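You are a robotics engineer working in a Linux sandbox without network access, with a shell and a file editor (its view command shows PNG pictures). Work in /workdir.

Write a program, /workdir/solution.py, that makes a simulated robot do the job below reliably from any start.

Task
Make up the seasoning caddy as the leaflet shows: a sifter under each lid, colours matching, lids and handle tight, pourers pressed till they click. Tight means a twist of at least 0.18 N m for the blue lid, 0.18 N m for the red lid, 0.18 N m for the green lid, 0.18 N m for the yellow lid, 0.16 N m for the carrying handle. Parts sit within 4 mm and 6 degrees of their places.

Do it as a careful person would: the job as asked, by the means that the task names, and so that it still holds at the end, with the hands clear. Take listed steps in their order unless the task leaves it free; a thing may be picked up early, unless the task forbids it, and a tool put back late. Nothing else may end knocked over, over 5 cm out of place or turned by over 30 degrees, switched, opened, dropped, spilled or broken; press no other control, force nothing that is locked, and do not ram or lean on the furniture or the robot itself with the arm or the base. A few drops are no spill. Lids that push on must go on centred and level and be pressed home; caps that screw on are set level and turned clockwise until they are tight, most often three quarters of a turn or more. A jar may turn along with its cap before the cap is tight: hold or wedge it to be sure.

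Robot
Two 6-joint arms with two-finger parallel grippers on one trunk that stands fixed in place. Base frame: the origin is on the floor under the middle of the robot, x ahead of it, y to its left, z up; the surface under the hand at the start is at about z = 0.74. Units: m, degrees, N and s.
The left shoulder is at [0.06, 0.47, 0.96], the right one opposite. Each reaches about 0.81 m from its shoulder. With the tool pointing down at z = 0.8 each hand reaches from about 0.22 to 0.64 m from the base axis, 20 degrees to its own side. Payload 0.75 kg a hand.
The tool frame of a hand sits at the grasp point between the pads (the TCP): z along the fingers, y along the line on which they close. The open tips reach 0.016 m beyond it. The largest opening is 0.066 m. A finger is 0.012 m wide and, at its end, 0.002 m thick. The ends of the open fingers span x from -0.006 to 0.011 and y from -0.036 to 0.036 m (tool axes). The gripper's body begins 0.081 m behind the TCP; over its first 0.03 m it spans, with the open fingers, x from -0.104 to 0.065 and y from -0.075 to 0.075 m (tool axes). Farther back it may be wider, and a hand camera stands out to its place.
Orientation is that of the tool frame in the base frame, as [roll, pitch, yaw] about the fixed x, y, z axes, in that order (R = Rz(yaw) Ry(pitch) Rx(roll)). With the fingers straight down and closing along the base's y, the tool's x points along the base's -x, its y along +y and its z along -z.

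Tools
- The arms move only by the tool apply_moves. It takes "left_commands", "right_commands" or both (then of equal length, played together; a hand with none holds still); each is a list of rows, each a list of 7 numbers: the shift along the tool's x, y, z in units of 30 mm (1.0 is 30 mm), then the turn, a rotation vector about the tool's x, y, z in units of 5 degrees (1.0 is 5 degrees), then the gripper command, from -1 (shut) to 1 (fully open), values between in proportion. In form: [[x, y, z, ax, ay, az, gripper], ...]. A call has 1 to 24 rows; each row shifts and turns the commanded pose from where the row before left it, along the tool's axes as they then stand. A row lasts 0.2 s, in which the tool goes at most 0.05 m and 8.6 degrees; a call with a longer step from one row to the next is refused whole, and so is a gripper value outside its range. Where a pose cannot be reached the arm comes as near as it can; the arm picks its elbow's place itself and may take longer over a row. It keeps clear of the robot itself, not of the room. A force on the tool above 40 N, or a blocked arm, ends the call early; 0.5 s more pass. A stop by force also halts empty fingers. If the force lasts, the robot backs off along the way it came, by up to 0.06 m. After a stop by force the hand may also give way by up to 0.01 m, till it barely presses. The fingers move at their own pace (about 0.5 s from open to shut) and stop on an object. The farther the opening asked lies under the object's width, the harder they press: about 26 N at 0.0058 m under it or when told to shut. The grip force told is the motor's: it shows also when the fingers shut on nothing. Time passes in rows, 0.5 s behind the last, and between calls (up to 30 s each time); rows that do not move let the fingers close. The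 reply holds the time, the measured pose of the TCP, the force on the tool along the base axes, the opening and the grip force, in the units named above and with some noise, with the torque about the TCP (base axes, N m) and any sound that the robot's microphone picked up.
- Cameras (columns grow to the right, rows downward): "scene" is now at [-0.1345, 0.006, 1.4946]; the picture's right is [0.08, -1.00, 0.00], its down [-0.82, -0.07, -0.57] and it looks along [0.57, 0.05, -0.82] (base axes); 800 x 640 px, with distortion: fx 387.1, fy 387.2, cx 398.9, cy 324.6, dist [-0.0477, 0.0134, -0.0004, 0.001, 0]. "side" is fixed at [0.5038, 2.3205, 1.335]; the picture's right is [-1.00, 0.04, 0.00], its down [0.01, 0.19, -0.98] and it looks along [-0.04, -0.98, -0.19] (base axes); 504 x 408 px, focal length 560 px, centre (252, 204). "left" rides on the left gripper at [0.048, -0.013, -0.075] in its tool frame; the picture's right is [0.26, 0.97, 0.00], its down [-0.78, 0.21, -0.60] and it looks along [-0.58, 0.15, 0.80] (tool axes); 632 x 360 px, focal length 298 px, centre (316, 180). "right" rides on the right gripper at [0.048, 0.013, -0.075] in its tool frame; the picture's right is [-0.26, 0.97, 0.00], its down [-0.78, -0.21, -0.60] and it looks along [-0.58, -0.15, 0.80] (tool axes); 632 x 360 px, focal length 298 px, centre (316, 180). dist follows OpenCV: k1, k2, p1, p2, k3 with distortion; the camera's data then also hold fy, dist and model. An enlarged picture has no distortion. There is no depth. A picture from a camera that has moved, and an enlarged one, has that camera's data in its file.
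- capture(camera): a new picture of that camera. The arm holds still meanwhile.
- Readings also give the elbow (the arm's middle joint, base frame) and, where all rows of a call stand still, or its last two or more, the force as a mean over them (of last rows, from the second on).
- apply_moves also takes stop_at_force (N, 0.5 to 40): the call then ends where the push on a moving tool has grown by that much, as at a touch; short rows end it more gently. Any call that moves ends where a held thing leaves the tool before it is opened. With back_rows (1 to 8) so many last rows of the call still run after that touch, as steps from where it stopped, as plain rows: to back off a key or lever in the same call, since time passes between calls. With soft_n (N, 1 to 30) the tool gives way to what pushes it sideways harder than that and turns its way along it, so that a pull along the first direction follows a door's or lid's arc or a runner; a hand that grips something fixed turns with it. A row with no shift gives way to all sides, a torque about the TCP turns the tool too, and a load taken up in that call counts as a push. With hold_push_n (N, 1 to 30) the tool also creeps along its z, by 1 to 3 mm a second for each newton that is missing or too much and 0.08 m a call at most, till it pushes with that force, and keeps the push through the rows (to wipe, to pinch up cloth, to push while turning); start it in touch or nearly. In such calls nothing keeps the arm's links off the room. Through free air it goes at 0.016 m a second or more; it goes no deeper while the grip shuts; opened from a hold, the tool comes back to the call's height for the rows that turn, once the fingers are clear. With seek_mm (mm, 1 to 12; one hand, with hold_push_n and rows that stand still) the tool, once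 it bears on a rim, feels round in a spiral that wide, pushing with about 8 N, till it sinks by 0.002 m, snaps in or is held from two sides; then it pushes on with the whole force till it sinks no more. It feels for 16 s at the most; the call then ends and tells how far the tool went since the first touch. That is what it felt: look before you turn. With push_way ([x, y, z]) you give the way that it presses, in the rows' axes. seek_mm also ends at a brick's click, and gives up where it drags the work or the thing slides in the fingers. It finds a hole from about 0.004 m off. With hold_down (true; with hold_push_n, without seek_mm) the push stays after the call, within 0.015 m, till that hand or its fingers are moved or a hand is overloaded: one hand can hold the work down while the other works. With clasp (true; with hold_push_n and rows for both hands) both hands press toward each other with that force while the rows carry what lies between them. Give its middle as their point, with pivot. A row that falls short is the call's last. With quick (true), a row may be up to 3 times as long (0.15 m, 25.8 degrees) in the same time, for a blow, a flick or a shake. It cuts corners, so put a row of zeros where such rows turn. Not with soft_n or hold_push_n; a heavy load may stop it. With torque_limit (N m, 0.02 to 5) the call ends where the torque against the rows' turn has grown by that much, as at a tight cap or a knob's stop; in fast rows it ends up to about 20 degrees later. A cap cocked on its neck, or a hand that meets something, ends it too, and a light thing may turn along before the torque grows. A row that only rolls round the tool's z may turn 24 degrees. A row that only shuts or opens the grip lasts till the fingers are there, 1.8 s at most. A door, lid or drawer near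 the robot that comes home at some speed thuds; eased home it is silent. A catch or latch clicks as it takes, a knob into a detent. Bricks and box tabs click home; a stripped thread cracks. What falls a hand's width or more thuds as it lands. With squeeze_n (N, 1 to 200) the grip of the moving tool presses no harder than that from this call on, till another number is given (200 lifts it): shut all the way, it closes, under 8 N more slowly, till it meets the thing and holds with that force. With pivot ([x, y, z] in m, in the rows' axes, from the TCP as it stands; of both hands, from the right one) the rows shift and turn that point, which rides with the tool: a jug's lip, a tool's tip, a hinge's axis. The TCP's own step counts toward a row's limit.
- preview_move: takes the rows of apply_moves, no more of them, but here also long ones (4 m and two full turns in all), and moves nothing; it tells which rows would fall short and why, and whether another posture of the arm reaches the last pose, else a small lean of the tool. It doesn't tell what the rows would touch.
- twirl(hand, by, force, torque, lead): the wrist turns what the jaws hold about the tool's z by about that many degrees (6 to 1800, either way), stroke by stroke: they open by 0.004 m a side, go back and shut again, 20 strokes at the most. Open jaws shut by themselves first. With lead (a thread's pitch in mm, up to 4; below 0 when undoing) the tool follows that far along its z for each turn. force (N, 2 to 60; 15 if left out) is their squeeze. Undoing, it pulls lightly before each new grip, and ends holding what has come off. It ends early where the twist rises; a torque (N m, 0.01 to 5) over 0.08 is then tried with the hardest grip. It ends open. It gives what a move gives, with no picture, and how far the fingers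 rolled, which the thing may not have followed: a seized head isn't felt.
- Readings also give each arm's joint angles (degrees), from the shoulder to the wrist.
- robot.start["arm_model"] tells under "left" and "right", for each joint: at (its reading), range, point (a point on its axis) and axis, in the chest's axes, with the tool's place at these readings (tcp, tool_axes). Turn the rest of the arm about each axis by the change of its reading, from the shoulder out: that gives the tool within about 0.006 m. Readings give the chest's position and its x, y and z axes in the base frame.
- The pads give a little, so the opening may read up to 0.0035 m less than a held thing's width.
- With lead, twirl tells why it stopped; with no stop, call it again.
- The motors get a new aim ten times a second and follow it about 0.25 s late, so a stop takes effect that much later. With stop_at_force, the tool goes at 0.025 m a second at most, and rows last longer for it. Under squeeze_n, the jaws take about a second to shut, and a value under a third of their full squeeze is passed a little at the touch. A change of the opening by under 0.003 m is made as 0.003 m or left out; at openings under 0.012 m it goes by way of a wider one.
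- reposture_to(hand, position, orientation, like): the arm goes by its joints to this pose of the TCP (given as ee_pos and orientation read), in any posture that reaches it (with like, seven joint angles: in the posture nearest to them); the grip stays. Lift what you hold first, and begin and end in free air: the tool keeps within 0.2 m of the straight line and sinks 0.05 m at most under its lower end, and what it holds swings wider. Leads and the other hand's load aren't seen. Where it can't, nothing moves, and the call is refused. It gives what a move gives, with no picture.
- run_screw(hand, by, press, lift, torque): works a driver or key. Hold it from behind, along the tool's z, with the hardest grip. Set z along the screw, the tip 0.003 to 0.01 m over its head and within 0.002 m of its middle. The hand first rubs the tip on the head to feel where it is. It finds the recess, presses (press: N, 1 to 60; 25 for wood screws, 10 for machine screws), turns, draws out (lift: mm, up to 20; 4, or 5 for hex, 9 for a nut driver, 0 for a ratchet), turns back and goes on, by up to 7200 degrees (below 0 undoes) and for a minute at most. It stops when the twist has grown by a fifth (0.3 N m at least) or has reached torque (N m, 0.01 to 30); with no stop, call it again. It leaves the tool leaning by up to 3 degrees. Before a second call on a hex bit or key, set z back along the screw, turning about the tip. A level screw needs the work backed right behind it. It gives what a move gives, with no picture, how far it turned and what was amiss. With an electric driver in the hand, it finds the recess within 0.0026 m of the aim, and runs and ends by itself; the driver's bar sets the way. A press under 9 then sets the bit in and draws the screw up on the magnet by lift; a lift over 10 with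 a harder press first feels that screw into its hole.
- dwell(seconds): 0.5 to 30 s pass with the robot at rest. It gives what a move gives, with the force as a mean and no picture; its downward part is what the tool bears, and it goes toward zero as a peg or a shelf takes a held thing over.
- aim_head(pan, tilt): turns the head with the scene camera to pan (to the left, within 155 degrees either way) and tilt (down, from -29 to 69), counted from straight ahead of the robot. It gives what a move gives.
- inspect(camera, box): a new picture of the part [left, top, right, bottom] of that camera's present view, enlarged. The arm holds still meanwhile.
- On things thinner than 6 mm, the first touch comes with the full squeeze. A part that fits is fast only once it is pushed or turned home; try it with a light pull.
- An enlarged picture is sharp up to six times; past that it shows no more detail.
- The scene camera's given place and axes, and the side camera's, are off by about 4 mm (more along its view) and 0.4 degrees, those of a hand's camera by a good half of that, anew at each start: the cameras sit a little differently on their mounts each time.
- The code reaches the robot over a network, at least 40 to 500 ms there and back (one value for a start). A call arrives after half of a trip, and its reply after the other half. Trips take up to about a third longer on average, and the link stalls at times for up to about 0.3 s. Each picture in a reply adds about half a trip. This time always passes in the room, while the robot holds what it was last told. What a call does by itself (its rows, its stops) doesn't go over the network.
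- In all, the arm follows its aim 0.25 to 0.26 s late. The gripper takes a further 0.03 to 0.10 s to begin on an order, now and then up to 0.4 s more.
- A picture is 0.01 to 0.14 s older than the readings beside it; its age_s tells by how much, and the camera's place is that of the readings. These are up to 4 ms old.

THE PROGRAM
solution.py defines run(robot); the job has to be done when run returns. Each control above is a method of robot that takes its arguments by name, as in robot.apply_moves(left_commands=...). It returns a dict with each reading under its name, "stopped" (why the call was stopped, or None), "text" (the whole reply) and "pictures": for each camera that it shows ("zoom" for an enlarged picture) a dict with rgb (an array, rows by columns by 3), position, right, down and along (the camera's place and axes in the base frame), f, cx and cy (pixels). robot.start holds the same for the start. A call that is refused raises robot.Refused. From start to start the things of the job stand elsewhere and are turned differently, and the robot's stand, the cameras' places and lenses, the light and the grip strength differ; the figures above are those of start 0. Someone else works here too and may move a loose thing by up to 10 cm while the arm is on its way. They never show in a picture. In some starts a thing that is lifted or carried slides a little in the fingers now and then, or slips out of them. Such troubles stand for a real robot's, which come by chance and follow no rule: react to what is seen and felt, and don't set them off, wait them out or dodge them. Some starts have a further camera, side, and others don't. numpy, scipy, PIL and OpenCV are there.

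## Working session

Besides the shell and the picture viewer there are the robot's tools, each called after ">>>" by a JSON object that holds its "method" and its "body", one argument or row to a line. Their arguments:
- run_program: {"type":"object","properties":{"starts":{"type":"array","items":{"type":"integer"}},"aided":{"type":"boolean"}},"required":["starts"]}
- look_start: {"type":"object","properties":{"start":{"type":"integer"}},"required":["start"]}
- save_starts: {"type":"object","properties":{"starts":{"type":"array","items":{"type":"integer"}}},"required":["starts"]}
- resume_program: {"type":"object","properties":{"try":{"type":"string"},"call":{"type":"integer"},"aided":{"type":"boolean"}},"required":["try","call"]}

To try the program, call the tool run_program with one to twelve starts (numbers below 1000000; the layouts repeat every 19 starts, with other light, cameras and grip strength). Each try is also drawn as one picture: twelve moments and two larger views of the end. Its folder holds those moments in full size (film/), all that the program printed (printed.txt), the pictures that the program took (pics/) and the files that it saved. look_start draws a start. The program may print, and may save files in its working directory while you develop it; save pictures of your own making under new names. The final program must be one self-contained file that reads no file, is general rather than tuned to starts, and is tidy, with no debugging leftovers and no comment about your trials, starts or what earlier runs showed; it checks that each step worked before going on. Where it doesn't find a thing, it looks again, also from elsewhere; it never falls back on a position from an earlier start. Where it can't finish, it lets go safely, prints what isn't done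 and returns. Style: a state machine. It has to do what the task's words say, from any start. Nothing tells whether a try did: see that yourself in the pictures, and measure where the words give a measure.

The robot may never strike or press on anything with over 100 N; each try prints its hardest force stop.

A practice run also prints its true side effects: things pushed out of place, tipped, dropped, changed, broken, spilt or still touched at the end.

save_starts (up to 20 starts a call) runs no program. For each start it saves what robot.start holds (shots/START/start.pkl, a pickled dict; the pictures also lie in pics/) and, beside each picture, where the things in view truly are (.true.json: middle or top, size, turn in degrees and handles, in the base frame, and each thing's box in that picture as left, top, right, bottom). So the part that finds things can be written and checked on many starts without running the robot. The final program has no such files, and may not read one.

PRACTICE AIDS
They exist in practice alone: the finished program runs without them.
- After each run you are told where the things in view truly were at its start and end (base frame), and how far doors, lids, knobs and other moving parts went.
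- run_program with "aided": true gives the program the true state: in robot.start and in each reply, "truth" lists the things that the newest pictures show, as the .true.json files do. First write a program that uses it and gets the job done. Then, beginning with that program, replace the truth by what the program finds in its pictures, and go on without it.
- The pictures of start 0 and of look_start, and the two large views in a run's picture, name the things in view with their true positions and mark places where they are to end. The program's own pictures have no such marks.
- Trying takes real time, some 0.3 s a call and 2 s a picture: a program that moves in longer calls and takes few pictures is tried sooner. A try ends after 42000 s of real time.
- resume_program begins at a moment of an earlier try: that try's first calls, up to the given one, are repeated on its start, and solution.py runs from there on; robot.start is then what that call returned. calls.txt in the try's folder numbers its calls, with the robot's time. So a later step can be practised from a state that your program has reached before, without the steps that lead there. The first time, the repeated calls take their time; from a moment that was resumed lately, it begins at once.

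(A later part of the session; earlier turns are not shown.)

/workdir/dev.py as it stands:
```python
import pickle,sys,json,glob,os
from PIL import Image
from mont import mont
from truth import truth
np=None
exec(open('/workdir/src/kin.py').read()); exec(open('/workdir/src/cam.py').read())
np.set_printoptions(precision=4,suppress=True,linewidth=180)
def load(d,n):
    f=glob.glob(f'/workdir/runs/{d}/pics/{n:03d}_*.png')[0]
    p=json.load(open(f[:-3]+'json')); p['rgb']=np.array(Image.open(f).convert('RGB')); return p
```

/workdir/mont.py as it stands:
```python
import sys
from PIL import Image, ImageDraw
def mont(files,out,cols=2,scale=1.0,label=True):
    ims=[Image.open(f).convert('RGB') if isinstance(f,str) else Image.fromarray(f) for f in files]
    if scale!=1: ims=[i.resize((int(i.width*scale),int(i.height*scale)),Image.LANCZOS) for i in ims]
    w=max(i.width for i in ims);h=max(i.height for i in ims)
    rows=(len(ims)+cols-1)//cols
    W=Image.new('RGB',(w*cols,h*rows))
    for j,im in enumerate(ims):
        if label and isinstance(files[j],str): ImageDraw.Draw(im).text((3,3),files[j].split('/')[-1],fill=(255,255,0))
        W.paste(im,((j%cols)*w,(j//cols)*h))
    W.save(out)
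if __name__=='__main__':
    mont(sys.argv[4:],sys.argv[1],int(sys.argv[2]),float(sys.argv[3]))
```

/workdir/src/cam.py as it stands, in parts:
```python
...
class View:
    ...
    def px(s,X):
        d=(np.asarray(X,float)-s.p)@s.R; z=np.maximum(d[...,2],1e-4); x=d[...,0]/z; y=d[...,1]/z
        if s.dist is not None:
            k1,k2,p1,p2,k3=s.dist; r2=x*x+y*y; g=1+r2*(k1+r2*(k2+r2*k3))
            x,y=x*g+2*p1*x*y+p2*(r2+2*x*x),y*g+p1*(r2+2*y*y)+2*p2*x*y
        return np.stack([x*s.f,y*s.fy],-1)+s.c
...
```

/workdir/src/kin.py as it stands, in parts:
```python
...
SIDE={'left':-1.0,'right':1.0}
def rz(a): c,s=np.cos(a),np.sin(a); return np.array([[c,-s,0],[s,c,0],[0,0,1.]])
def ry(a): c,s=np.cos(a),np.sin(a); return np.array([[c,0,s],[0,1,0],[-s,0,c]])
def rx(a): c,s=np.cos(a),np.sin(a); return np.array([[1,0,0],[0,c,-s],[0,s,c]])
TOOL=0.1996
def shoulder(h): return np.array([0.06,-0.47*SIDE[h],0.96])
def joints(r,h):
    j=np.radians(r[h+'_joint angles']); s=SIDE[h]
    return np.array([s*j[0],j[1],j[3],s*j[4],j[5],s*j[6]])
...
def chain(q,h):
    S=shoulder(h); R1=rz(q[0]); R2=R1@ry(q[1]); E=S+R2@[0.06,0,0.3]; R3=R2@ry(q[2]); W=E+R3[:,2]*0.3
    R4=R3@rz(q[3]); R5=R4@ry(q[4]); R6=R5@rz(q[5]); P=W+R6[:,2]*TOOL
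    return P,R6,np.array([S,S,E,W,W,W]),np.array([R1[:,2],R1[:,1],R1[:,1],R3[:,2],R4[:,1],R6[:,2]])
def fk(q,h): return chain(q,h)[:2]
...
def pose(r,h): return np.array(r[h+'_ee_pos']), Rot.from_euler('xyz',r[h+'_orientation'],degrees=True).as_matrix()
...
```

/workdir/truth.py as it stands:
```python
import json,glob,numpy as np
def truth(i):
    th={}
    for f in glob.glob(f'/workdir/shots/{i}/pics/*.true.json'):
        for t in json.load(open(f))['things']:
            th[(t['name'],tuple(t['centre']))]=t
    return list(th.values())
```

View /workdir/tmp/a.png

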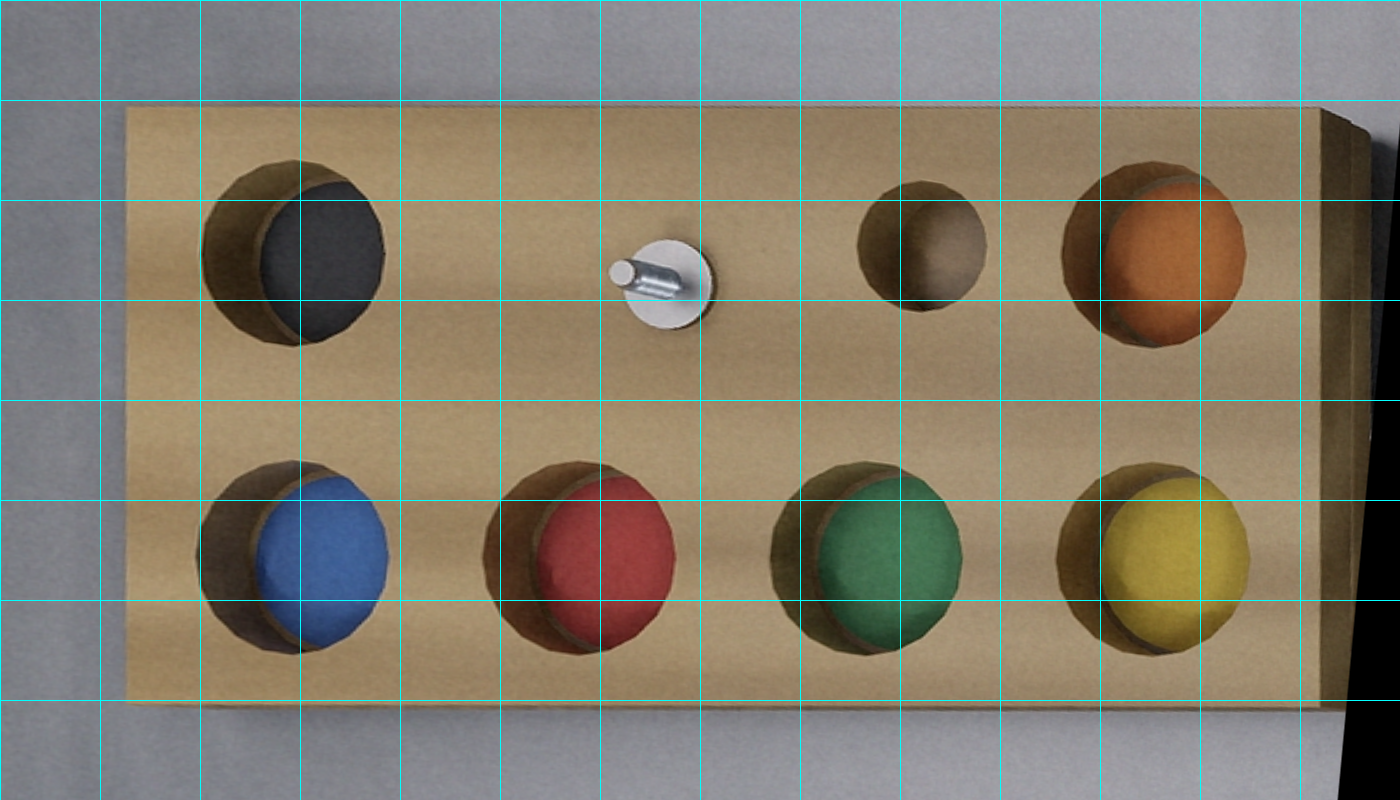

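View /workdir/tmp/b.png

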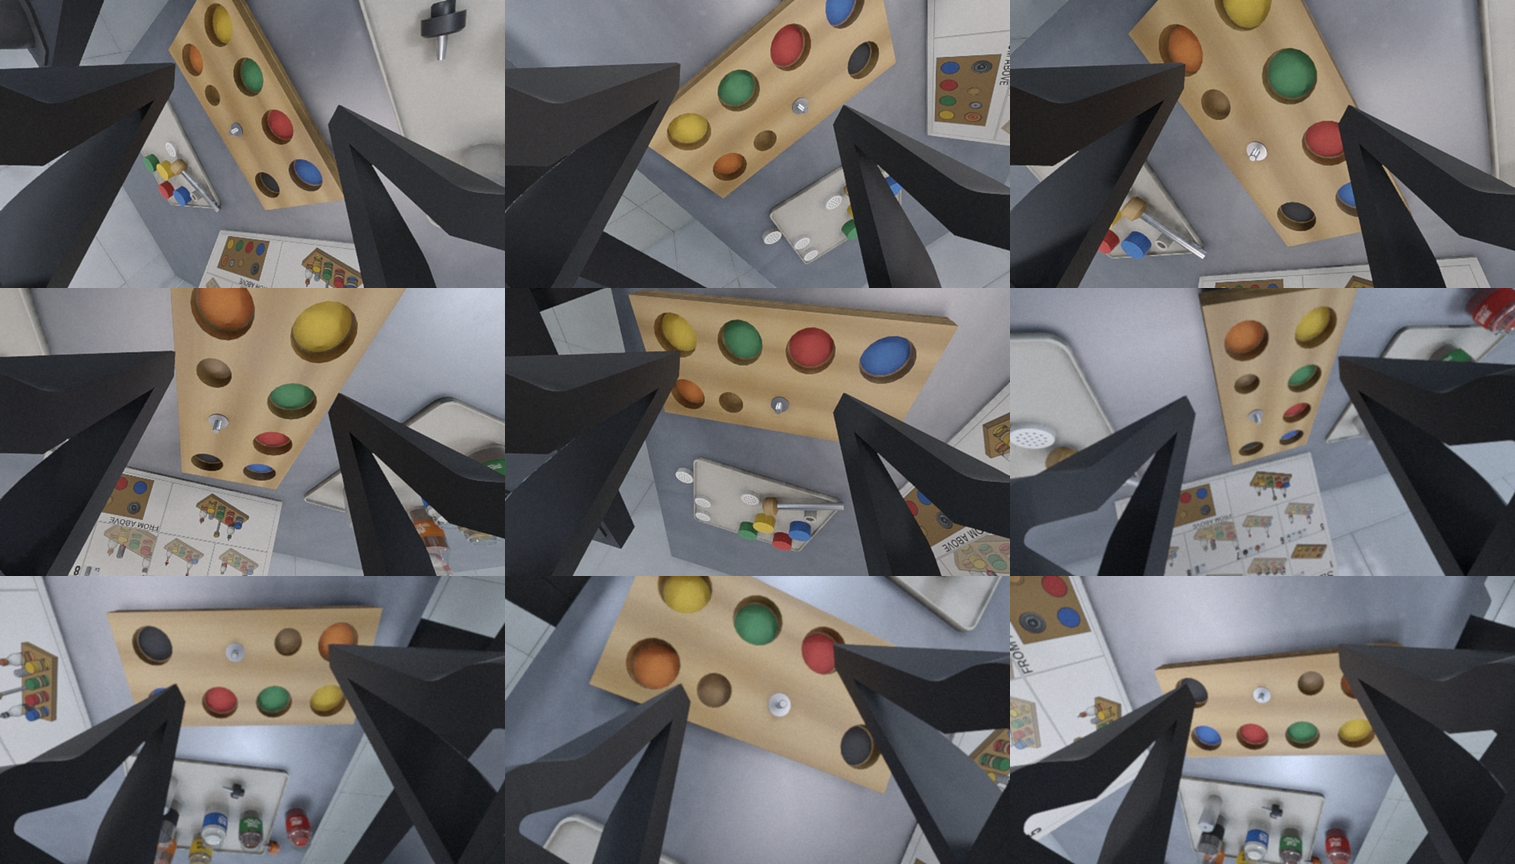

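```bash
cd /workdir; cat > cal1.py <<'EOF'
from dev import *
from scipy.optimize import least_squares
TOP=0.765
WELLS={'blue':(-.108,-.038,.0242),'red':(-.036,-.038,.0242),'green':(.036,-.038,.0242),'yellow':(.108,-.038,.0242),'black':(-.108,.038,.0232),'orange':(.108,.038,.0232),'holder':(.05,.04,.0162)}
def model():
    P=[];N=[];ids=[]
    for k,(x,y,r) in enumerate(WELLS.values()):
        a=np.linspace(0,2*np.pi,40,endpoint=False); n=np.stack([np.cos(a),np.sin(a),0*a],1)
        P.append(np.array([x,y,0])+r*n);N.append(n);ids+=[k]*40
    for s in (1,-1):
        x=np.linspace(-.145,.145,50);P.append(np.stack([x,0*x+s*.075,0*x],1));N.append(np.tile([0,-s,0],(50,1)));ids+=[7+(s<0)]*50
        y=np.linspace(-.07,.07,25);P.append(np.stack([0*y+s*.15,y,0*y],1));N.append(np.tile([-s,0,0],(25,1)));ids+=[9+(s<0)]*25
    return np.vstack(P),np.vstack(N).astype(float),np.array(ids)
MP,MN,MI=model()
def woodmap(rgb):
    hsv=cv2.cvtColor(cv2.GaussianBlur(rgb,(0,0),1),cv2.COLOR_RGB2HSV).astype(float)
    return (hsv[...,0]>10)&(hsv[...,0]<32)&(hsv[...,1]>35)&(hsv[...,1]<135)&(hsv[...,2]>95)
def sample(im,uv):
    m=uv.astype(np.float32); return cv2.remap(im,m[...,0],m[...,1],cv2.INTER_LINEAR,borderMode=cv2.BORDER_REPLICATE)
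def fitview(v,Mc,pc,coarse=True):
    P=MP@Mc.T+pc;N=MN@Mc.T;T=np.cross(N,[0,0,1])
    wm=woodmap(v.rgb).astype(np.float32); H,W=wm.shape
    dark=cv2.dilate((cv2.GaussianBlur(v.rgb,(0,0),1).max(2)<75).astype(np.uint8),np.ones((1,1)))
    if coarse:
        sc=cv2.GaussianBlur(wm,(0,0),1.5);best=(-1e9,);R0=v.R.copy()
        A=P+N*.005;B=P-N*.005
        for step,rng in ((.012,11),(.004,3)):
          for rz_ in np.arange(-3,4)*step*2:
            v.R=R0@rz(rz_)
            for a in np.arange(-rng,rng+1)*step:
              for b in np.arange(-rng,rng+1)*step:
                v.R=R0@rz(rz_)@rx(a)@ry(b)
                ua,ub=v.px(A[::3]),v.px(B[::3]);ok=(ua[:,0]>0)&(ua[:,0]<W-1)&(ua[:,1]>0)&(ua[:,1]<H-1)&(ub[:,0]>0)&(ub[:,0]<W-1)&(ub[:,1]>0)&(ub[:,1]<H-1)
                ua=ua[ok].astype(int);ub=ub[ok].astype(int)
                s=(sc[ua[:,1],ua[:,0]]-sc[ub[:,1],ub[:,0]]).sum()
                if s>best[0]:best=(s,v.R.copy())
          R0=best[1]
        v.R=R0
    im=cv2.GaussianBlur(v.rgb.astype(np.float32),(0,0),.7)
    for reach in (9,7,5,3,2,2):
        u=v.px(P);t=v.px(P+T*1e-4)-u;t/=np.linalg.norm(t,axis=1)[:,None];n=np.stack([t[:,1],-t[:,0]],1);n*=np.sign(((v.px(P+N*1e-4)-u)*n).sum(1))[:,None]
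        s=np.arange(-reach-2,reach+2.01,.5)
        g=u[:,None]+n[:,None]*s[None,:,None]
        pr=sum(sample(im,g+t[:,None]*k) for k in(-1,0,1))/3;w=sample(wm,g+n[:,None]*2.5)
        gr=np.linalg.norm(pr[:,2:]-pr[:,:-2],axis=2);ss=s[1:-1]
        sc=gr*w[:,1:-1]*np.exp(-(ss/reach)**2/2)*(abs(ss)<=reach)
        sc[:,1:-1]*=(gr[:,1:-1]>=gr[:,2:])&(gr[:,1:-1]>=gr[:,:-2])
        k=np.clip(sc.argmax(1),1,len(ss)-2);i=np.arange(len(P));a,b,c=gr[i,k-1],gr[i,k],gr[i,k+1]
        off=ss[k]+.25*(a-c)/np.minimum(a-2*b+c,-1e-6)
        ok=(sc.max(1)>5)&(u[:,0]>3)&(u[:,0]<W-4)&(u[:,1]>3)&(u[:,1]<H-4)
        tg=u+n*off[:,None];R0=v.R.copy();p0=v.p.copy()
        def res(x):
            v.R=Rot.from_rotvec(x[:3]).as_matrix()@R0;v.p=p0+x[3:]
            return ((v.px(P[ok])-tg[ok])*n[ok]).sum(1)
        o=least_squares(res,np.zeros(6),loss='cauchy',f_scale=max(.3,reach/6),x_scale=[1,1,1,.3,.3,.3]);r=res(o.x)
    good=abs(r)<.7
    return dict(n=good.sum(),nall=ok.sum(),rms=np.sqrt((r[good]**2).mean()),idx=np.where(ok)[0][good],tg=tg[ok][good],nn=n[ok][good],R=v.R.copy(),p=v.p.copy())
if __name__=='__main__':
  for st in sys.argv[1:]:
    L=pickle.load(open(f'runs/004_start{st}/log.pkl','rb'))
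    c=[t for t in L[0][1]['truth'] if 'caddy' in t['name']][0];Mc=rz(np.radians(c['yaw']));pc=np.array([*c['centre'][:2],TOP])
    out=[]
    for x in L[2:]:
        v=View(x[2]);R0=v.R.copy();p0=v.p.copy()
        f=fitview(v,Mc,pc)
        h=x[0];p,R=pose(x[1],h);D=v.R@R0.T;pt=v.p+D@(p-p0)
        f.update(h=h,q=joints(x[1],h),tp=p,tR=R,R0=R0,p0=p0,qc=x[5],F=x[1][h+'_mean force'],Tq=x[1][h+'_ft_torque'],Mc=Mc,pc=pc,f=v.f);out.append(f)
        if st==sys.argv[1] and len(out)%3==0:print(h[0],f['n'],f['nall'],'%.2f'%f['rms'],np.degrees(f['q']).round(0),'rot(tool)',np.degrees(R.T@Rot.from_matrix(D).as_rotvec()).round(1),'dp',((pt-p)*1000).round(1),'dp(tool)',(R.T@(pt-p)*1000).round(1))
    pickle.dump(out,open(f'tmp/cal{st}.pkl','wb'))
EOF
time python3 cal1.py 0 8 13
```

```text
l 317 333 0.27 [-66.  35.  73.  40.  67.  57.] rot(tool) [-0.2 -1.  -0.2] dp [-4.8 -3.  -7.1] dp(tool) [-8.3 -2.9  2.4]
l 349 349 0.26 [-55.  22.  85.   4.  64. -12.] rot(tool) [ 0.4 -1.1 -0.4] dp [-0.9 -5.  -2.9] dp(tool) [-2.3 -4.3  3.3]
l 373 375 0.25 [-53.  22.  86.  15.  57.  70.] rot(tool) [-0.8 -0.8 -0.5] dp [-6.1 -4.7 -4.3] dp(tool) [-7.9 -2.9  2.5]
l 305 309 0.27 [-64.  46.  52.  17.  84. -14.] rot(tool) [ 0.5 -0.7 -0.2] dp [-0.5 -4.7 -4.9] dp(tool) [-3.2 -4.6  3.8]
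l 316 318 0.28 [-40.  27.  85. -22.  62.  26.] rot(tool) [-0.2 -1.6 -0.4] dp [-0.6 -5.3 -1.7] dp(tool) [-3.5 -2.7  3.4]
l 322 325 0.27 [-48.  47.  45.   2.  87.  65.] rot(tool) [-0.7 -1.2 -0.2] dp [-5.1 -4.6 -4. ] dp(tool) [-6.4 -3.   3.7]
l 335 340 0.27 [-54.  38.  60.  15.  78.  55.] rot(tool) [-0.5 -1.2 -0.3] dp [-5.2 -4.5 -5.1] dp(tool) [-6.8 -4.   3.2]
l 321 329 0.28 [-48.  51.  39.  -0.  90.  62.] rot(tool) [-0.7 -1.3 -0.1] dp [-5.2 -4.6 -4. ] dp(tool) [-6.  -3.3  4. ]
l 329 336 0.26 [-63.  36.  69.  34.  68.  80.] rot(tool) [-0.5 -0.9 -0.3] dp [-5.7 -2.1 -6.7] dp(tool) [-8.7 -1.3  2.5]
l 370 374 0.28 [-40.  47.  42.  -5.  87.  97.] rot(tool) [-1.2 -0.8 -0.2] dp [-6.4 -3.3 -2.9] dp(tool) [-6.7 -2.3  3.1]
l 348 352 0.25 [-40.  49.  39. -13.  96.  52.] rot(tool) [-0.7 -1.6 -0. ] dp [-4.4 -5.  -2.7] dp(tool) [-4.7 -3.5  4.1]
l 341 343 0.28 [-58.  55.  27.   0. 102. -50.] rot(tool) [ 0.8 -0.3  0. ] dp [ 1.2 -2.9 -4. ] dp(tool) [-1.7 -2.9  3.8]
r 281 320 0.36 [52. 43. 50. -1. 90. 17.] rot(tool) [-1.8  1.7 -1.3] dp [ 0.7 -7.1  4.5] dp(tool) [ 3.6 -6.4 -4.2]
r 294 332 0.34 [ 63.  51.  34. -20. 103. -20.] rot(tool) [-2.2  0.2 -1.4] dp [ 0.4 -7.1  3.8] dp(tool) [ 7.6 -2.5 -1.5]
r 243 292 0.34 [ 57.  33.  78.  -6.  47. 123.] rot(tool) [1.8 0.8 0. ] dp [ 0.6 -7.5  2.7] dp(tool) [-6.5 -1.6 -4.3]
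r 295 321 0.38 [46. 42. 62. 17. 70. 40.] rot(tool) [-0.9  2.3 -0.7] dp [ 0.7 -6.3  5.4] dp(tool) [ 0.  -4.5 -7. ]
r 283 322 0.33 [ 38.  53.  40.   9.  92. -79.] rot(tool) [-1.4 -1.5 -1.3] dp [ 0.3 -4.4  5.1] dp(tool) [ 3.4  2.2 -5.4]
r 299 335 0.36 [ 62.  30.  75. -15.  72.  11.] rot(tool) [-1.7  1.5 -0.8] dp [ 0.4 -7.8  3.5] dp(tool) [ 5.9 -5.5 -2.8]
r 260 297 0.33 [36. 35. 77. 40. 61. 60.] rot(tool) [ 0.   2.5 -0.5] dp [ 1.3 -6.   6. ] dp(tool) [-1.  -1.2 -8.5]
r 315 361 0.34 [57. 24. 76.  4. 60. 94.] rot(tool) [ 1.2  2.1 -0.2] dp [ 0.8 -8.6  3.9] dp(tool) [-5.5 -4.5 -6.2]
r 278 342 0.32 [ 30.  34.  75.  24.  73. -52.] rot(tool) [-2.  -0.7 -0.9] dp [ 0.9 -4.   4.7] dp(tool) [ 2.2 -0.4 -5.8]
r 350 419 0.34 [ 24.  37.  59.  35. 100.  -6.] rot(tool) [-2.   1.4 -1.6] dp [ 4.3 -5.6  6.7] dp(tool) [ 0.8 -1.6 -9.6]
r 361 395 0.36 [54. 35. 54. -0. 93. 16.] rot(tool) [-1.8  1.7 -1.4] dp [ 1.1 -7.7  5.5] dp(tool) [ 4.1 -6.7 -5.3]
r 299 334 0.33 [ 53.  45.  42. -12.  96. -44.] rot(tool) [-1.9 -0.9 -1.1] dp [-0.4 -7.8  3. ] dp(tool) [ 8.1  0.9 -1.6]
real	0m52.720s
user	0m52.819s
sys	0m0.236s
```

```bash
cd /workdir; cat > cal2.py <<'EOF'
from dev import *
from scipy.optimize import least_squares
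def grav(q,h):
    P,R,pts,ax=chain(q,h);S,E,W=pts[0],pts[2],pts[3]
    ms=[((S+E)/2,.8,1),(E+(W-E)*.5,.6,2),(W+R[:,2]*.07,.75,5)]
    t=np.zeros(6)
    for c,m,last in ms:
        for j in range(last+1): t[j]+=ax[j]@np.cross(c-pts[j],[0,0,-9.81*m])
    return t
def run(st,h,use,verbose=False):
    D=[f for f in pickle.load(open(f'tmp/cal{st}.pkl','rb')) if f['h']==h and f['n']>200]
    Rc=Rot.from_matrix([f['tR'].T@f['R0'] for f in D]).mean().as_matrix();pc=np.mean([f['tR'].T@(f['p0']-f['tp']) for f in D],0)
    G=[grav(f['q'],h) for f in D]
    names=dict(off=6,camr=3,camp=3,grav=6,back=6,base=3,baser=3,gain=6)
    def un(x):
        o={};i=0
        for k,n in names.items():
            o[k]=x[i:i+n] if k in use else np.zeros(n); i+=n*(k in use)
        return o
    def err(x):
        o=un(x);E=[]
        for f,g in zip(D,G):
            q=f['q'];dq=o['off']+o['grav']*g+o['back']*np.tanh(g/.02)+o['gain']*q
            p1,R1=fk(q,h);p2,R2=fk(q+dq,h);B=Rot.from_rotvec(o['baser']).as_matrix()
            R=B@R2@R1.T@f['tR'];p=B@(f['tp']+p2-p1-shoulder(h))+shoulder(h)+o['base']
            Rcam=R@Rc@Rot.from_rotvec(o['camr']).as_matrix();pcam=p+R@(pc+o['camp'])
            X=f['pc'];  d=f['R'].T@(X-f['p'])
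            E.append(np.r_[(pcam+Rcam@d-X)*1000,np.degrees(Rot.from_matrix(Rcam@f['R'].T).as_rotvec())*4])
        return np.array(E)
    n=sum(names[k] for k in use)
    s=least_squares(lambda x:np.r_[err(x).ravel(),x*20],np.zeros(n),loss='soft_l1');E=err(s.x);o=un(s.x)
    print(st,h,len(D),use,'rms mm',E[:,:3].std(0).round(2),'deg',(E[:,3:].std(0)/4).round(2))
    if verbose:
        for k in use: print('    ',k,(o[k]*1000).round(1) if k in('camp','base') else np.degrees(o[k]).round(2))
    return D,E
if __name__=='__main__':
  for st in (0,8,13):
    for h in SIDE:
        run(st,h,['off','camr','camp'])
        run(st,h,['off','camr','camp','base'],st==0)
        run(st,h,['off','camr','camp','grav','base'],True)
        if st==0:run(st,h,['off','camr','camp','grav','back','base','baser','gain'],True)
EOF
time python3 cal2.py
```

```text
0 left 36 ['off', 'camr', 'camp'] rms mm [0.36 0.54 0.45] deg [0.19 0.16 0.07]
0 left 36 ['off', 'camr', 'camp', 'base'] rms mm [0.16 0.17 0.21] deg [0.08 0.04 0.04]
     off [ 0.79 -0.03  0.04 -0.73 -0.77  0.34]
     camr [-0.42 -0.05  0.39]
     camp [-3.3 -1.1  3.4]
     base [-7.8 -2.8 -0.8]
0 left 36 ['off', 'camr', 'camp', 'grav', 'base'] rms mm [0.16 0.15 0.2 ] deg [0.08 0.04 0.04]
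     off [ 0.79 -0.02  0.26 -0.73 -0.78  0.35]
     camr [-0.42 -0.04  0.38]
     camp [-3.4 -1.1  3.5]
     grav [ 0.    0.   -0.09 -0.03  0.21 -0.  ]
     base [-7.9 -2.6 -0.5]
0 left 36 ['off', 'camr', 'camp', 'grav', 'back', 'base', 'baser', 'gain'] rms mm [0.15 0.15 0.16] deg [0.07 0.04 0.04]
     off [ 0.42 -0.04  0.08 -0.77 -0.75  0.3 ]
     camr [-0.44 -0.05  0.35]
     camp [-3.4 -1.   3.8]
     grav [ 0.   -0.04 -0.06  0.02  0.12  0.  ]
     back [ 0.   -0.04  0.08  0.01 -0.    0.  ]
     base [-7.3 -2.4 -0.8]
     baser [0.16 0.04 0.38]
     gain [0.08 0.24 0.05 0.12 0.02 0.  ]
0 right 36 ['off', 'camr', 'camp'] rms mm [0.62 0.48 0.71] deg [0.4  0.26 0.12]
0 right 36 ['off', 'camr', 'camp', 'base'] rms mm [0.64 0.43 0.68] deg [0.22 0.15 0.09]
     off [ 0.44 -0.36  0.17  1.91  1.31 -0.47]
     camr [ 0.05  0.22 -0.26]
     camp [ 1.2 -0.1 -3.2]
     base [12.6 -8.  -1.4]
0 right 36 ['off', 'camr', 'camp', 'grav', 'base'] rms mm [0.6  0.51 0.65] deg [0.22 0.13 0.1 ]
     off [ 0.41 -0.54  1.05  1.94  1.29 -0.47]
     camr [ 0.04  0.23 -0.29]
     camp [ 1.2 -0.2 -2.4]
     grav [-0.    0.01 -0.26  0.37 -0.05  0.  ]
     base [12.6 -7.7 -0.7]
0 right 36 ['off', 'camr', 'camp', 'grav', 'back', 'base', 'baser', 'gain'] rms mm [0.27 0.26 0.26] deg [0.19 0.09 0.07]
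     off [ 0.14 -0.11 -0.22  1.6   1.03 -0.71]
     camr [-0.    0.18 -0.57]
     camp [ 1.2  0.1 -4.2]
     grav [-0.   -0.04  0.07  0.02  0.26  0.  ]
     back [ 0.   -0.11 -0.22  0.    0.01  0.  ]
     base [ 8.5 -5.8 -1.1]
     baser [0.15 0.7  0.04]
     gain [-0.27  0.11  0.12  0.14  0.2  -0.03]
8 left 36 ['off', 'camr', 'camp'] rms mm [0.19 0.41 0.41] deg [0.1  0.1  0.04]
8 left 36 ['off', 'camr', 'camp', 'base'] rms mm [0.2  0.28 0.31] deg [0.07 0.08 0.04]
8 left 36 ['off', 'camr', 'camp', 'grav', 'base'] rms mm [0.18 0.28 0.31] deg [0.07 0.08 0.04]
     off [-1.08  0.34 -0.1   2.51 -0.2   0.33]
     camr [ 0.01 -0.12  0.37]
     camp [-0.9 -0.1  1.3]
     grav [-0.   -0.01  0.03  0.08  0.12 -0.  ]
     base [2.5 0.4 0. ]
8 right 36 ['off', 'camr', 'camp'] rms mm [0.52 0.73 0.48] deg [0.19 0.24 0.14]
8 right 36 ['off', 'camr', 'camp', 'base'] rms mm [0.19 0.22 0.24] deg [0.09 0.13 0.06]
8 right 36 ['off', 'camr', 'camp', 'grav', 'base'] rms mm [0.21 0.21 0.24] deg [0.08 0.12 0.06]
     off [ 0.33  0.45 -0.54 -2.07 -1.65 -2.19]
     camr [-0.19  1.   -1.99]
     camp [ 1.2 -2.5  1.8]
     grav [ 0.   -0.01  0.03  0.32  0.01  0.  ]
     base [-10.3   3.7  -0.4]
13 left 36 ['off', 'camr', 'camp'] rms mm [1.7  1.43 1.33] deg [0.2  0.16 0.19]
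13 left 36 ['off', 'camr', 'camp', 'base'] rms mm [0.95 0.64 0.41] deg [0.09 0.05 0.1 ]
13 left 36 ['off', 'camr', 'camp', 'grav', 'base'] rms mm [0.93 0.68 0.38] deg [0.08 0.06 0.1 ]
     off [ 1.62 -0.02  0.12 -6.19 -1.3  -0.73]
     camr [-0.07  0.49 -0.38]
     camp [-1.6 -1.5  5.1]
     grav [ 0.    0.   -0.23 -0.17  0.16 -0.  ]
     base [-4.5  8.  -0.4]
13 right 36 ['off', 'camr', 'camp'] rms mm [0.37 0.47 0.41] deg [0.09 0.11 0.06]
13 right 36 ['off', 'camr', 'camp', 'base'] rms mm [0.15 0.21 0.17] deg [0.07 0.08 0.05]
13 right 36 ['off', 'camr', 'camp', 'grav', 'base'] rms mm [0.16 0.21 0.18] deg [0.07 0.08 0.05]
     off [ 0.39  0.3  -0.14 -2.34  0.54  1.47]
     camr [ 0.03 -0.82  1.1 ]
     camp [ 2.9  3.5 -2.9]
     grav [-0.    0.   -0.03  0.14  0.   -0.  ]
     base [-1.3  4.3 -0.6]
real	0m22.801s
user	0m22.911s
sys	0m0.072s
```

```bash
cd /workdir; cat > cal3.py <<'EOF'
from dev import *
from scipy.optimize import least_squares
from cal2 import grav
def rv(v): return Rot.from_rotvec(v).as_matrix()
names=dict(off=6,camr=3,camp=3,grav=6,back=6,base=3,baser=3,gain=6,l1=3,l2=3,l3=3,l4=3,l5=3,sc=1,foc=1,s1=6,c1=6,r2=3,r3=3,r4=3,r5=3)
def fk2(q,h,o):
    R1=rv(o['baser'])@rz(q[0]);p=shoulder(h)+o['base']+R1@o['l1'];R2=R1@rv(o['r2'])@ry(q[1]);p=p+R2@([.06,0,.3]+o['l2']);R3=R2@rv(o['r3'])@ry(q[2]);p=p+R3@([0,0,.3]+o['l3'])
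    R4=R3@rz(q[3]);p=p+R4@o['l4'];R5=R4@rv(o['r4'])@ry(q[4]);p=p+R5@o['l5'];R6=R5@rv(o['r5'])@rz(q[5]);return p+R6[:,2]*TOOL,R6
def run(st,h,use,verbose=False):
    D=[f for f in pickle.load(open(f'tmp/cal{st}.pkl','rb')) if f['h']==h and f['n']>200 and f['n']>.8*f['nall']]
    Rc=Rot.from_matrix([f['tR'].T@f['R0'] for f in D]).mean().as_matrix();pc=np.mean([f['tR'].T@(f['p0']-f['tp']) for f in D],0)
    G=[grav(f['q'],h) for f in D];F1=[fk(f['q'],h) for f in D]
    def un(x):
        o={};i=0
        for k,n in names.items():
            o[k]=x[i:i+n] if k in use else np.zeros(n); i+=n*(k in use)
        return o
    def err(x):
        o=un(x);E=[]
        for f,g,(p1,R1) in zip(D,G,F1):
            q=f['q'];dq=o['off']+o['grav']*g+o['back']*np.tanh(g/.02)+o['gain']*q+o['s1']*np.sin(q)+o['c1']*np.cos(q)
            p2,R2=fk2(q+dq,h,o)
            R=R2@R1.T@f['tR'];p=f['tp']+(p2-p1)*(1+o['sc']*10)
            Rcam=R@Rc@rv(o['camr']);pcam=p+R@(pc+o['camp'])
            X=f['pc'];  d=f['R'].T@(X-f['p'])*[1,1,1+o['foc'][0]]
            E.append(np.r_[(pcam+Rcam@d-X)*1000,np.degrees(Rot.from_matrix(Rcam@f['R'].T).as_rotvec())*3])
        return np.array(E)
    n=sum(names[k] for k in use)
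    s=least_squares(lambda x:np.r_[err(x).ravel(),x*10],np.zeros(n),loss='soft_l1');E=err(s.x);o=un(s.x)
    print(st,h,len(D),use[4:],'rms mm',E[:,:3].std(0).round(2),'deg',(E[:,3:].std(0)/3).round(2),'cost %.1f'%s.cost, o[use[-1]]*1000)
    if verbose:
        for k in use: print('    ',k,(o[k]*1000).round(1) if k in('camp','base','sc','foc') or k[0]=='l' else np.degrees(o[k]).round(2))
    return D,E
if __name__=='__main__':
    B=['off','camr','camp','base']
    run(13,'left',B)
    for k in ['back','baser','gain','l1','l2','l3','l4','l5','sc','foc','r2','r3','r4','r5']: run(13,'left',B+[k])
    run(0,'right',B)
    for k in ['back','baser','gain','l1','l2','l3','l4','l5','sc','foc']: run(0,'right',B+[k])
EOF
time python3 cal3.py
```

```text
13 left 36 [] rms mm [0.95 0.65 0.38] deg [0.1  0.06 0.1 ] cost 19.4 [-4.0261  7.7191 -0.5997]
13 left 36 ['back'] rms mm [0.94 0.64 0.38] deg [0.09 0.06 0.1 ] cost 19.2 [ 0.     -0.6434 -4.3638 -0.3432  0.2265  0.    ]
13 left 36 ['baser'] rms mm [0.96 0.68 0.3 ] deg [0.07 0.05 0.09] cost 17.7 [-5.1836  0.6099 15.7305]
13 left 36 ['gain'] rms mm [0.93 0.64 0.38] deg [0.08 0.06 0.1 ] cost 18.9 [-3.6488 -1.7754 -1.4027  1.1086 -1.368  -0.4926]
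13 left 36 ['l1'] rms mm [0.92 0.63 0.36] deg [0.1  0.06 0.1 ] cost 18.4 [-3.2872 -0.9157 -0.948 ]
13 left 36 ['l2'] rms mm [0.95 0.63 0.37] deg [0.1  0.06 0.1 ] cost 19.1 [ 0.8856 -0.8729 -0.2564]
13 left 36 ['l3'] rms mm [0.95 0.62 0.36] deg [0.1  0.06 0.1 ] cost 18.8 [-0.9368 -0.8392 -1.0999]
13 left 36 ['l4'] rms mm [0.96 0.65 0.36] deg [0.09 0.05 0.1 ] cost 19.1 [-0.2003  0.3389 -0.5583]
13 left 36 ['l5'] rms mm [0.93 0.67 0.36] deg [0.09 0.05 0.1 ] cost 18.9 [0.954  0.3904 8.6576]
13 left 36 ['sc'] rms mm [0.95 0.67 0.35] deg [0.08 0.05 0.1 ] cost 18.8 [-3.8478]
13 left 36 ['foc'] rms mm [0.94 0.65 0.39] deg [0.1  0.06 0.1 ] cost 19.3 [1.7427]
13 left 36 ['r2'] rms mm [0.95 0.65 0.4 ] deg [0.09 0.05 0.09] cost 19.3 [-0.8964 -0.9415 14.0611]
13 left 36 ['r3'] rms mm [0.94 0.64 0.37] deg [0.1  0.06 0.1 ] cost 19.3 [ 0.0483 -4.0702  0.4144]
13 left 36 ['r4'] rms mm [0.93 0.64 0.37] deg [0.1  0.06 0.1 ] cost 19.0 [ -1.2101 -11.1821 -53.8935]
13 left 36 ['r5'] rms mm [0.96 0.64 0.4 ] deg [0.1  0.06 0.09] cost 19.2 [  1.2571 -11.4952 -10.6195]
0 right 35 [] rms mm [0.54 0.38 0.53] deg [0.24 0.17 0.09] cost 27.9 [12.2554 -7.6644 -1.2509]
0 right 35 ['back'] rms mm [0.55 0.37 0.52] deg [0.24 0.16 0.09] cost 27.5 [-0.     -3.502   2.3313  0.654  -0.0189  0.    ]
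0 right 35 ['baser'] rms mm [0.24 0.23 0.27] deg [0.19 0.1  0.07] cost 10.1 [ 5.3171 10.6803 -1.0534]
0 right 35 ['gain'] rms mm [0.47 0.48 0.49] deg [0.23 0.15 0.08] cost 26.0 [-7.0182 -1.5658  2.4278 -2.37    1.9523 -0.538 ]
0 right 35 ['l1'] rms mm [0.5  0.43 0.59] deg [0.22 0.15 0.09] cost 25.6 [-3.0471 -2.359  -1.2692]
0 right 35 ['l2'] rms mm [0.55 0.32 0.59] deg [0.23 0.15 0.09] cost 25.8 [-1.3937 -2.2198 -0.465 ]
0 right 35 ['l3'] rms mm [0.53 0.36 0.58] deg [0.23 0.15 0.09] cost 25.6 [ 0.667  -2.1689  1.1814]
0 right 35 ['l4'] rms mm [0.61 0.38 0.51] deg [0.21 0.12 0.1 ] cost 22.6 [ 0.0351 -2.2696  0.6928]
0 right 35 ['l5'] rms mm [0.6  0.4  0.52] deg [0.21 0.12 0.1 ] cost 22.7 [-0.2961 -2.308  12.4263]
0 right 35 ['sc'] rms mm [0.41 0.29 0.57] deg [0.19 0.12 0.11] cost 18.5 [-37.9674]
0 right 35 ['foc'] rms mm [0.53 0.39 0.52] deg [0.23 0.16 0.09] cost 27.7 [-3.2999]
real	0m27.765s
user	0m27.897s
sys	0m0.044s
```

```bash
cd /workdir; python3 -c "
from cal3 import *
B=['off','camr','camp','base','baser']
D,E=run(13,'left',B,True)
for f,e in zip(D,E): print(np.degrees(f['q']).round(0),e[:3].round(1),f['n'],f['nall'],f['F'])
for st in (0,8,13):
  for h in SIDE: run(st,h,B,True)
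"
```

```text
13 left 36 ['baser'] rms mm [0.96 0.68 0.3 ] deg [0.07 0.05 0.09] cost 17.7 [-5.1836  0.6099 15.7305]
     off [ 0.9   0.16 -0.49 -6.09 -1.34 -0.83]
     camr [-0.05  0.37 -0.1 ]
     camp [-1.5 -1.3  5.1]
     base [-5.8  6.7 -0.2]
     baser [-0.3   0.03  0.9 ]
[-26.  35.  72. -37.  86.  29.] [-0.7  0.4 -0. ] 392 394 [-10.04, 5.18, 0.16]
[-35.  52.  33. -18.  98.  64.] [-0.3  0.2  0.2] 370 371 [-16.23, 11.4, -2.84]
[-66.  39.  66.  39.  69.  60.] [-0.3 -0.4 -0.5] 326 326 [6.2, -14.15, -1.18]
[-51.   8. 106. -24.  40. -39.] [-0.2  0.   0.1] 389 389 [6.04, -7.92, -0.73]
[-56.  24.  80.   4.  66. -12.] [-0.1  0.1 -0.1] 362 363 [-5.91, 9.58, -1.69]
[-52.  21. 101.   7.  35.  30.] [ 0.  -0.1  0.3] 359 359 [5.65, -8.76, -2.29]
[-60.  40.  63.  12.  70.   2.] [ 0.  -0.3 -0. ] 359 360 [-6.45, 12.9, -0.84]
[-54.  25.  81.  15.  59.  70.] [-0.1 -0.1 -0. ] 333 333 [6.82, -10.58, -0.29]
[-42.  28.  75.  -6.  69.  72.] [-0.3  0.1  0. ] 396 398 [-7.49, 6.69, -0.76]
[-51.  28.  71.  10.  71.  70.] [-0.1 -0.1 -0.5] 375 375 [0.01, 0.05, -5.04]
[-64.  52.  41.  17.  90. -12.] [ 0.6 -0.5  0.1] 343 344 [-5.97, 14.26, -0.98]
[-43.  22.  93. -23.  52.   6.] [-0.1 -0.1  0.3] 334 335 [7.84, -7.86, -1.44]
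[-41.  29.  81. -22.  63.  24.] [-0.1  0.2  0.1] 345 345 [-8.87, 6.86, -0.4]
[-46.  47.  47. -17.  87.  -4.] [-0.4 -0.1  0. ] 313 315 [-11.78, 12.79, -1.84]
[-49.  53.  33.   3.  92.  65.] [ 0.3 -0.1 -0.1] 319 324 [-12.96, 15.39, -3.05]
[-66.  12. 104.  34.  51.  18.] [ 0.4 -0.5  0.1] 421 421 [5.07, -9.11, -0.62]
[-54.  34.  69.  17.  56. 105.] [-0.1 -0.1  0.2] 298 298 [-8.16, 10.44, -1.44]
[-55.  42.  52.  15.  81.  56.] [ 0.  0. -0.] 350 350 [-8.99, 13.61, -2.13]
[-39.  39.  55. -31.  73. -86.] [-0.7 -0.  -0.1] 400 400 [13.69, -11.35, 0.89]
[-58.  39.  54.  14.  87.  41.] [-0.1 -0.3 -0.3] 382 382 [0.39, 0.15, -4.7]
[-68.  49.  45.  15.  80. -77.] [-0.1 -0.5 -0.7] 390 391 [-6.15, 16.82, -1.25]
[-63.  60.  27.  17.  97. -18.] [3.9 1.4 0.2] 321 322 [-5.02, 8.99, 0.57]
[-64.  40.  62.  33.  72.  82.] [ 0.1 -0.2 -0.3] 281 288 [7.22, -14.78, -0.95]
[-49.  21.  80.   2.  68.  74.] [-0.   0.1 -0.1] 337 337 [8.09, -9.7, 1.01]
[-44.  48.  40.  -1.  87.  77.] [-0.1  0.   0.1] 341 343 [-14.03, 12.96, -3.05]
[-41.  54.  27.  -4.  93.  96.] [3.4 3.1 0.7] 326 326 [-5.79, 4.86, 0.49]
[-58.  36.  56.  -4.  76. -66.] [-0.3 -0.5 -0.8] 396 397 [9.43, -14.13, 1.43]
[-57.  23.  75.   4.  77.  21.] [-0.1 -0.1 -0. ] 389 389 [6.22, -11.22, 0.76]
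[-55.  44.  48.   0.  91.   2.] [ 0.1  0.1 -0.1] 329 332 [-10.13, 14.1, -2.44]
[-51.  48.  40.  -1.  93.  22.] [-0.2 -0.1 -0. ] 375 375 [-12.68, 14.7, -3.28]
[-50.  18.  93.  -6.  53.  15.] [-0.4  0.1  0.1] 370 370 [6.84, -8.87, -0.78]
[-60.  21.  93.   6.  48. -40.] [-0.1  0.   0. ] 359 361 [-3.45, 6.93, 0.54]
[-52.  58.  28.  -7.  86. -83.] [2.3 1.7 0.6] 313 317 [3.14, -3.81, 2.97]
[-39.  30.  87. -24.  52.  71.] [-0.1  0.4  0.2] 368 369 [6.91, -6.35, -2.83]
[-62.  42.  41.   1.  92. -73.] [ 0.1 -0.6 -0.3] 401 402 [-8.33, 16.27, -4.95]
[-35.  20.  94. -27.  41. 140.] [ 0.1 -0.   0.2] 312 313 [8.1, -6.75, -1.61]
0 left 36 ['baser'] rms mm [0.15 0.15 0.2 ] deg [0.07 0.05 0.04] cost 2.9 [ 0.5078 -1.2999  6.3748]
     off [ 0.37  0.    0.03 -0.77 -0.77  0.3 ]
     camr [-0.43 -0.06  0.36]
     camp [-3.3 -1.1  3.4]
     base [-7.3 -2.4 -0.8]
     baser [ 0.03 -0.07  0.37]
0 right 35 ['baser'] rms mm [0.24 0.23 0.27] deg [0.19 0.1  0.07] cost 10.1 [ 5.3171 10.6803 -1.0534]
     off [-0.06 -0.61  0.22  1.59  1.36 -0.85]
     camr [ 0.01  0.12 -0.51]
     camp [ 1.   0.1 -3.2]
     base [ 8.6 -4.5 -1.9]
     baser [ 0.3   0.61 -0.06]
8 left 36 ['baser'] rms mm [0.15 0.22 0.23] deg [0.06 0.08 0.04] cost 3.9 [  4.0082  -2.1699 -11.4601]
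     off [-0.66  0.08  0.05  2.4  -0.16  0.19]
     camr [ 0.01 -0.15  0.25]
     camp [-0.9 -0.   1.2]
     base [ 4.4  1.4 -0.6]
     baser [ 0.23 -0.12 -0.66]
8 right 36 ['baser'] rms mm [0.2  0.21 0.22] deg [0.08 0.12 0.06] cost 6.5 [-3.3991  2.1856  2.9201]
     off [ 0.17  0.07 -0.4  -2.06 -1.62 -2.1 ]
     camr [-0.21  1.05 -2.06]
     camp [ 1.2 -2.6  1.5]
     base [-10.    3.9  -1. ]
     baser [-0.19  0.13  0.17]
13 left 36 ['baser'] rms mm [0.96 0.68 0.3 ] deg [0.07 0.05 0.09] cost 17.7 [-5.1836  0.6099 15.7305]
     off [ 0.9   0.16 -0.49 -6.09 -1.34 -0.83]
     camr [-0.05  0.37 -0.1 ]
     camp [-1.5 -1.3  5.1]
     base [-5.8  6.7 -0.2]
     baser [-0.3   0.03  0.9 ]
13 right 36 ['baser'] rms mm [0.11 0.17 0.14] deg [0.07 0.07 0.05] cost 3.3 [-2.2919 -0.9882  4.3754]
     off [ 0.25  0.29 -0.24 -2.28  0.54  1.55]
     camr [ 0.03 -0.81  1.16]
     camp [ 2.9  3.6 -3. ]
     base [-0.5  3.5 -0.5]
     baser [-0.13 -0.06  0.25]
```

```bash
cd /workdir; python3 -c "
from cal3 import *
D=[f for f in pickle.load(open('tmp/cal13.pkl','rb')) if f['h']=='left']
L=pickle.load(open('runs/004_start13/log.pkl','rb'))[2:]
for i,f in enumerate(D[16:]): print(i+16,(f['tR'].T@(f['p0']-f['tp'])*1000).round(1),np.degrees(f['qc']-f['q']).round(2),f['F'],f['Tq'],f['tp'],L[i+16][1]['t'])
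mont([L[i][2]['rgb'] for i in (21,25,32)],'tmp/a.png',3,.8)
"
```

```text
16 [ 49.1 -13.2 -74.9] [ 0.17 -0.55 -0.85  0.07 -0.01  0.21] [-8.16, 10.44, -1.44] [-0.1, -0.13, 0.07] [0.4384 0.0271 0.9303] 85.8
17 [ 48.4 -11.7 -75.2] [-0.33 -0.59 -0.97  0.06  0.13 -0.68] [-8.99, 13.61, -2.13] [-0.01, -0.08, -0.16] [0.421  0.0378 0.924 ] 90.3
18 [ 47.  -13.3 -76.1] [ 0.18 -2.13 -0.05 -0.44 -0.25 -0.34] [13.69, -11.35, 0.89] [0.11, -0.03, -0.18] [0.4494 0.0278 0.964 ] 95.9
19 [ 48.2 -12.  -75.1] [-0.3  -2.1  -0.77  0.15  0.03  0.23] [0.39, 0.15, -4.7] [-0.13, 0.0, 0.06] [0.3872 0.0425 0.9455] 101.4
20 [ 46.6 -12.6 -75.2] [-0.31 -0.58 -1.    0.19 -0.14 -0.3 ] [-6.15, 16.82, -1.25] [0.01, 0.04, -0.09] [ 0.3231 -0.0551  0.893 ] 106.8
21 [ 47.5 -11.5 -75. ] [ 0.22 -0.83 -0.21  0.14 -0.18  0.34] [-5.02, 8.99, 0.57] [-0.15, -0.03, 0.07] [ 0.3716 -0.0176  0.8899] 111.4
22 [ 48.6 -12.8 -75. ] [-0.24 -2.16 -0.07  0.54 -0.05  0.18] [7.22, -14.78, -0.95] [-0.01, 0.06, 0.16] [0.3959 0.0078 0.92  ] 116.5
23 [ 48.4 -12.4 -75.4] [ 0.23 -2.02  0.28 -0.21 -0.44 -0.59] [8.09, -9.7, 1.01] [0.09, -0.03, -0.09] [0.3914 0.0982 0.971 ] 121.0
24 [ 48.4 -12.  -75.3] [ 0.23 -0.63 -0.88 -0.45 -0.09  0.42] [-14.03, 12.96, -3.05] [0.02, -0.06, 0.11] [0.4736 0.0659 0.9305] 125.6
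25 [ 48.8 -12.5 -75.1] [ 0.22 -0.54 -0.71 -0.51  0.05  0.48] [-5.79, 4.86, 0.49] [0.13, 0.02, 0.12] [0.4947 0.0666 0.9344] 129.7
26 [ 46.7 -12.2 -75.7] [-0.23 -2.24  0.15  0.   -0.34 -0.31] [9.43, -14.13, 1.43] [0.0, 0.04, -0.09] [ 0.3481 -0.0161  0.9657] 135.6
27 [ 48.1 -11.6 -75.2] [ 0.3  -2.05  0.37  0.14 -0.37  0.46] [6.22, -11.22, 0.76] [-0.08, -0.01, 0.13] [0.339  0.0709 0.973 ] 140.5
28 [ 47.7 -11.8 -75.4] [ 0.29 -0.59 -1.04 -0.07  0.17 -0.34] [-10.13, 14.1, -2.44] [-0.04, -0.1, -0.1] [0.3715 0.0301 0.9212] 144.9
29 [ 47.9 -11.3 -75.5] [ 0.21 -0.91 -0.32 -0.23 -0.48  0.21] [-12.68, 14.7, -3.28] [0.0, -0.11, 0.13] [0.4068 0.0333 0.9302] 149.0
30 [ 47.6 -11.6 -75.2] [ 0.15 -1.9   0.18  0.09 -0.55 -0.57] [6.84, -8.87, -0.78] [0.12, -0.03, -0.12] [0.3601 0.0879 0.928 ] 153.9
31 [ 46.7 -12.  -75.6] [-0.24 -0.54 -0.68  0.03 -0.39 -0.38] [-3.45, 6.93, 0.54] [0.09, 0.09, -0.02] [0.3264 0.0478 0.9097] 158.4
32 [ 46.7 -12.7 -75.4] [ 0.08 -0.9  -0.15 -0.26 -0.01 -0.22] [3.14, -3.81, 2.97] [0.12, 0.01, -0.11] [ 0.4137 -0.03    0.8926] 163.5
33 [ 47.8 -11.6 -75.5] [ 0.34 -1.93  0.05 -0.47 -0.19  0.58] [6.91, -6.35, -2.83] [-0.02, -0.02, 0.16] [0.4215 0.1007 0.8739] 169.3
34 [ 46.8 -12.  -75.3] [-0.25 -0.63 -0.83  0.38  0.03 -0.34] [-8.33, 16.27, -4.95] [-0.11, 0.01, -0.1] [ 0.3267 -0.0229  0.98  ] 175.0
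35 [ 48.9 -13.2 -75.7] [ 0.31 -1.75 -0.13 -0.16  0.1   0.09] [8.1, -6.75, -1.61] [0.05, 0.04, 0.08] [0.4537 0.1225 0.9344] 181.5
```

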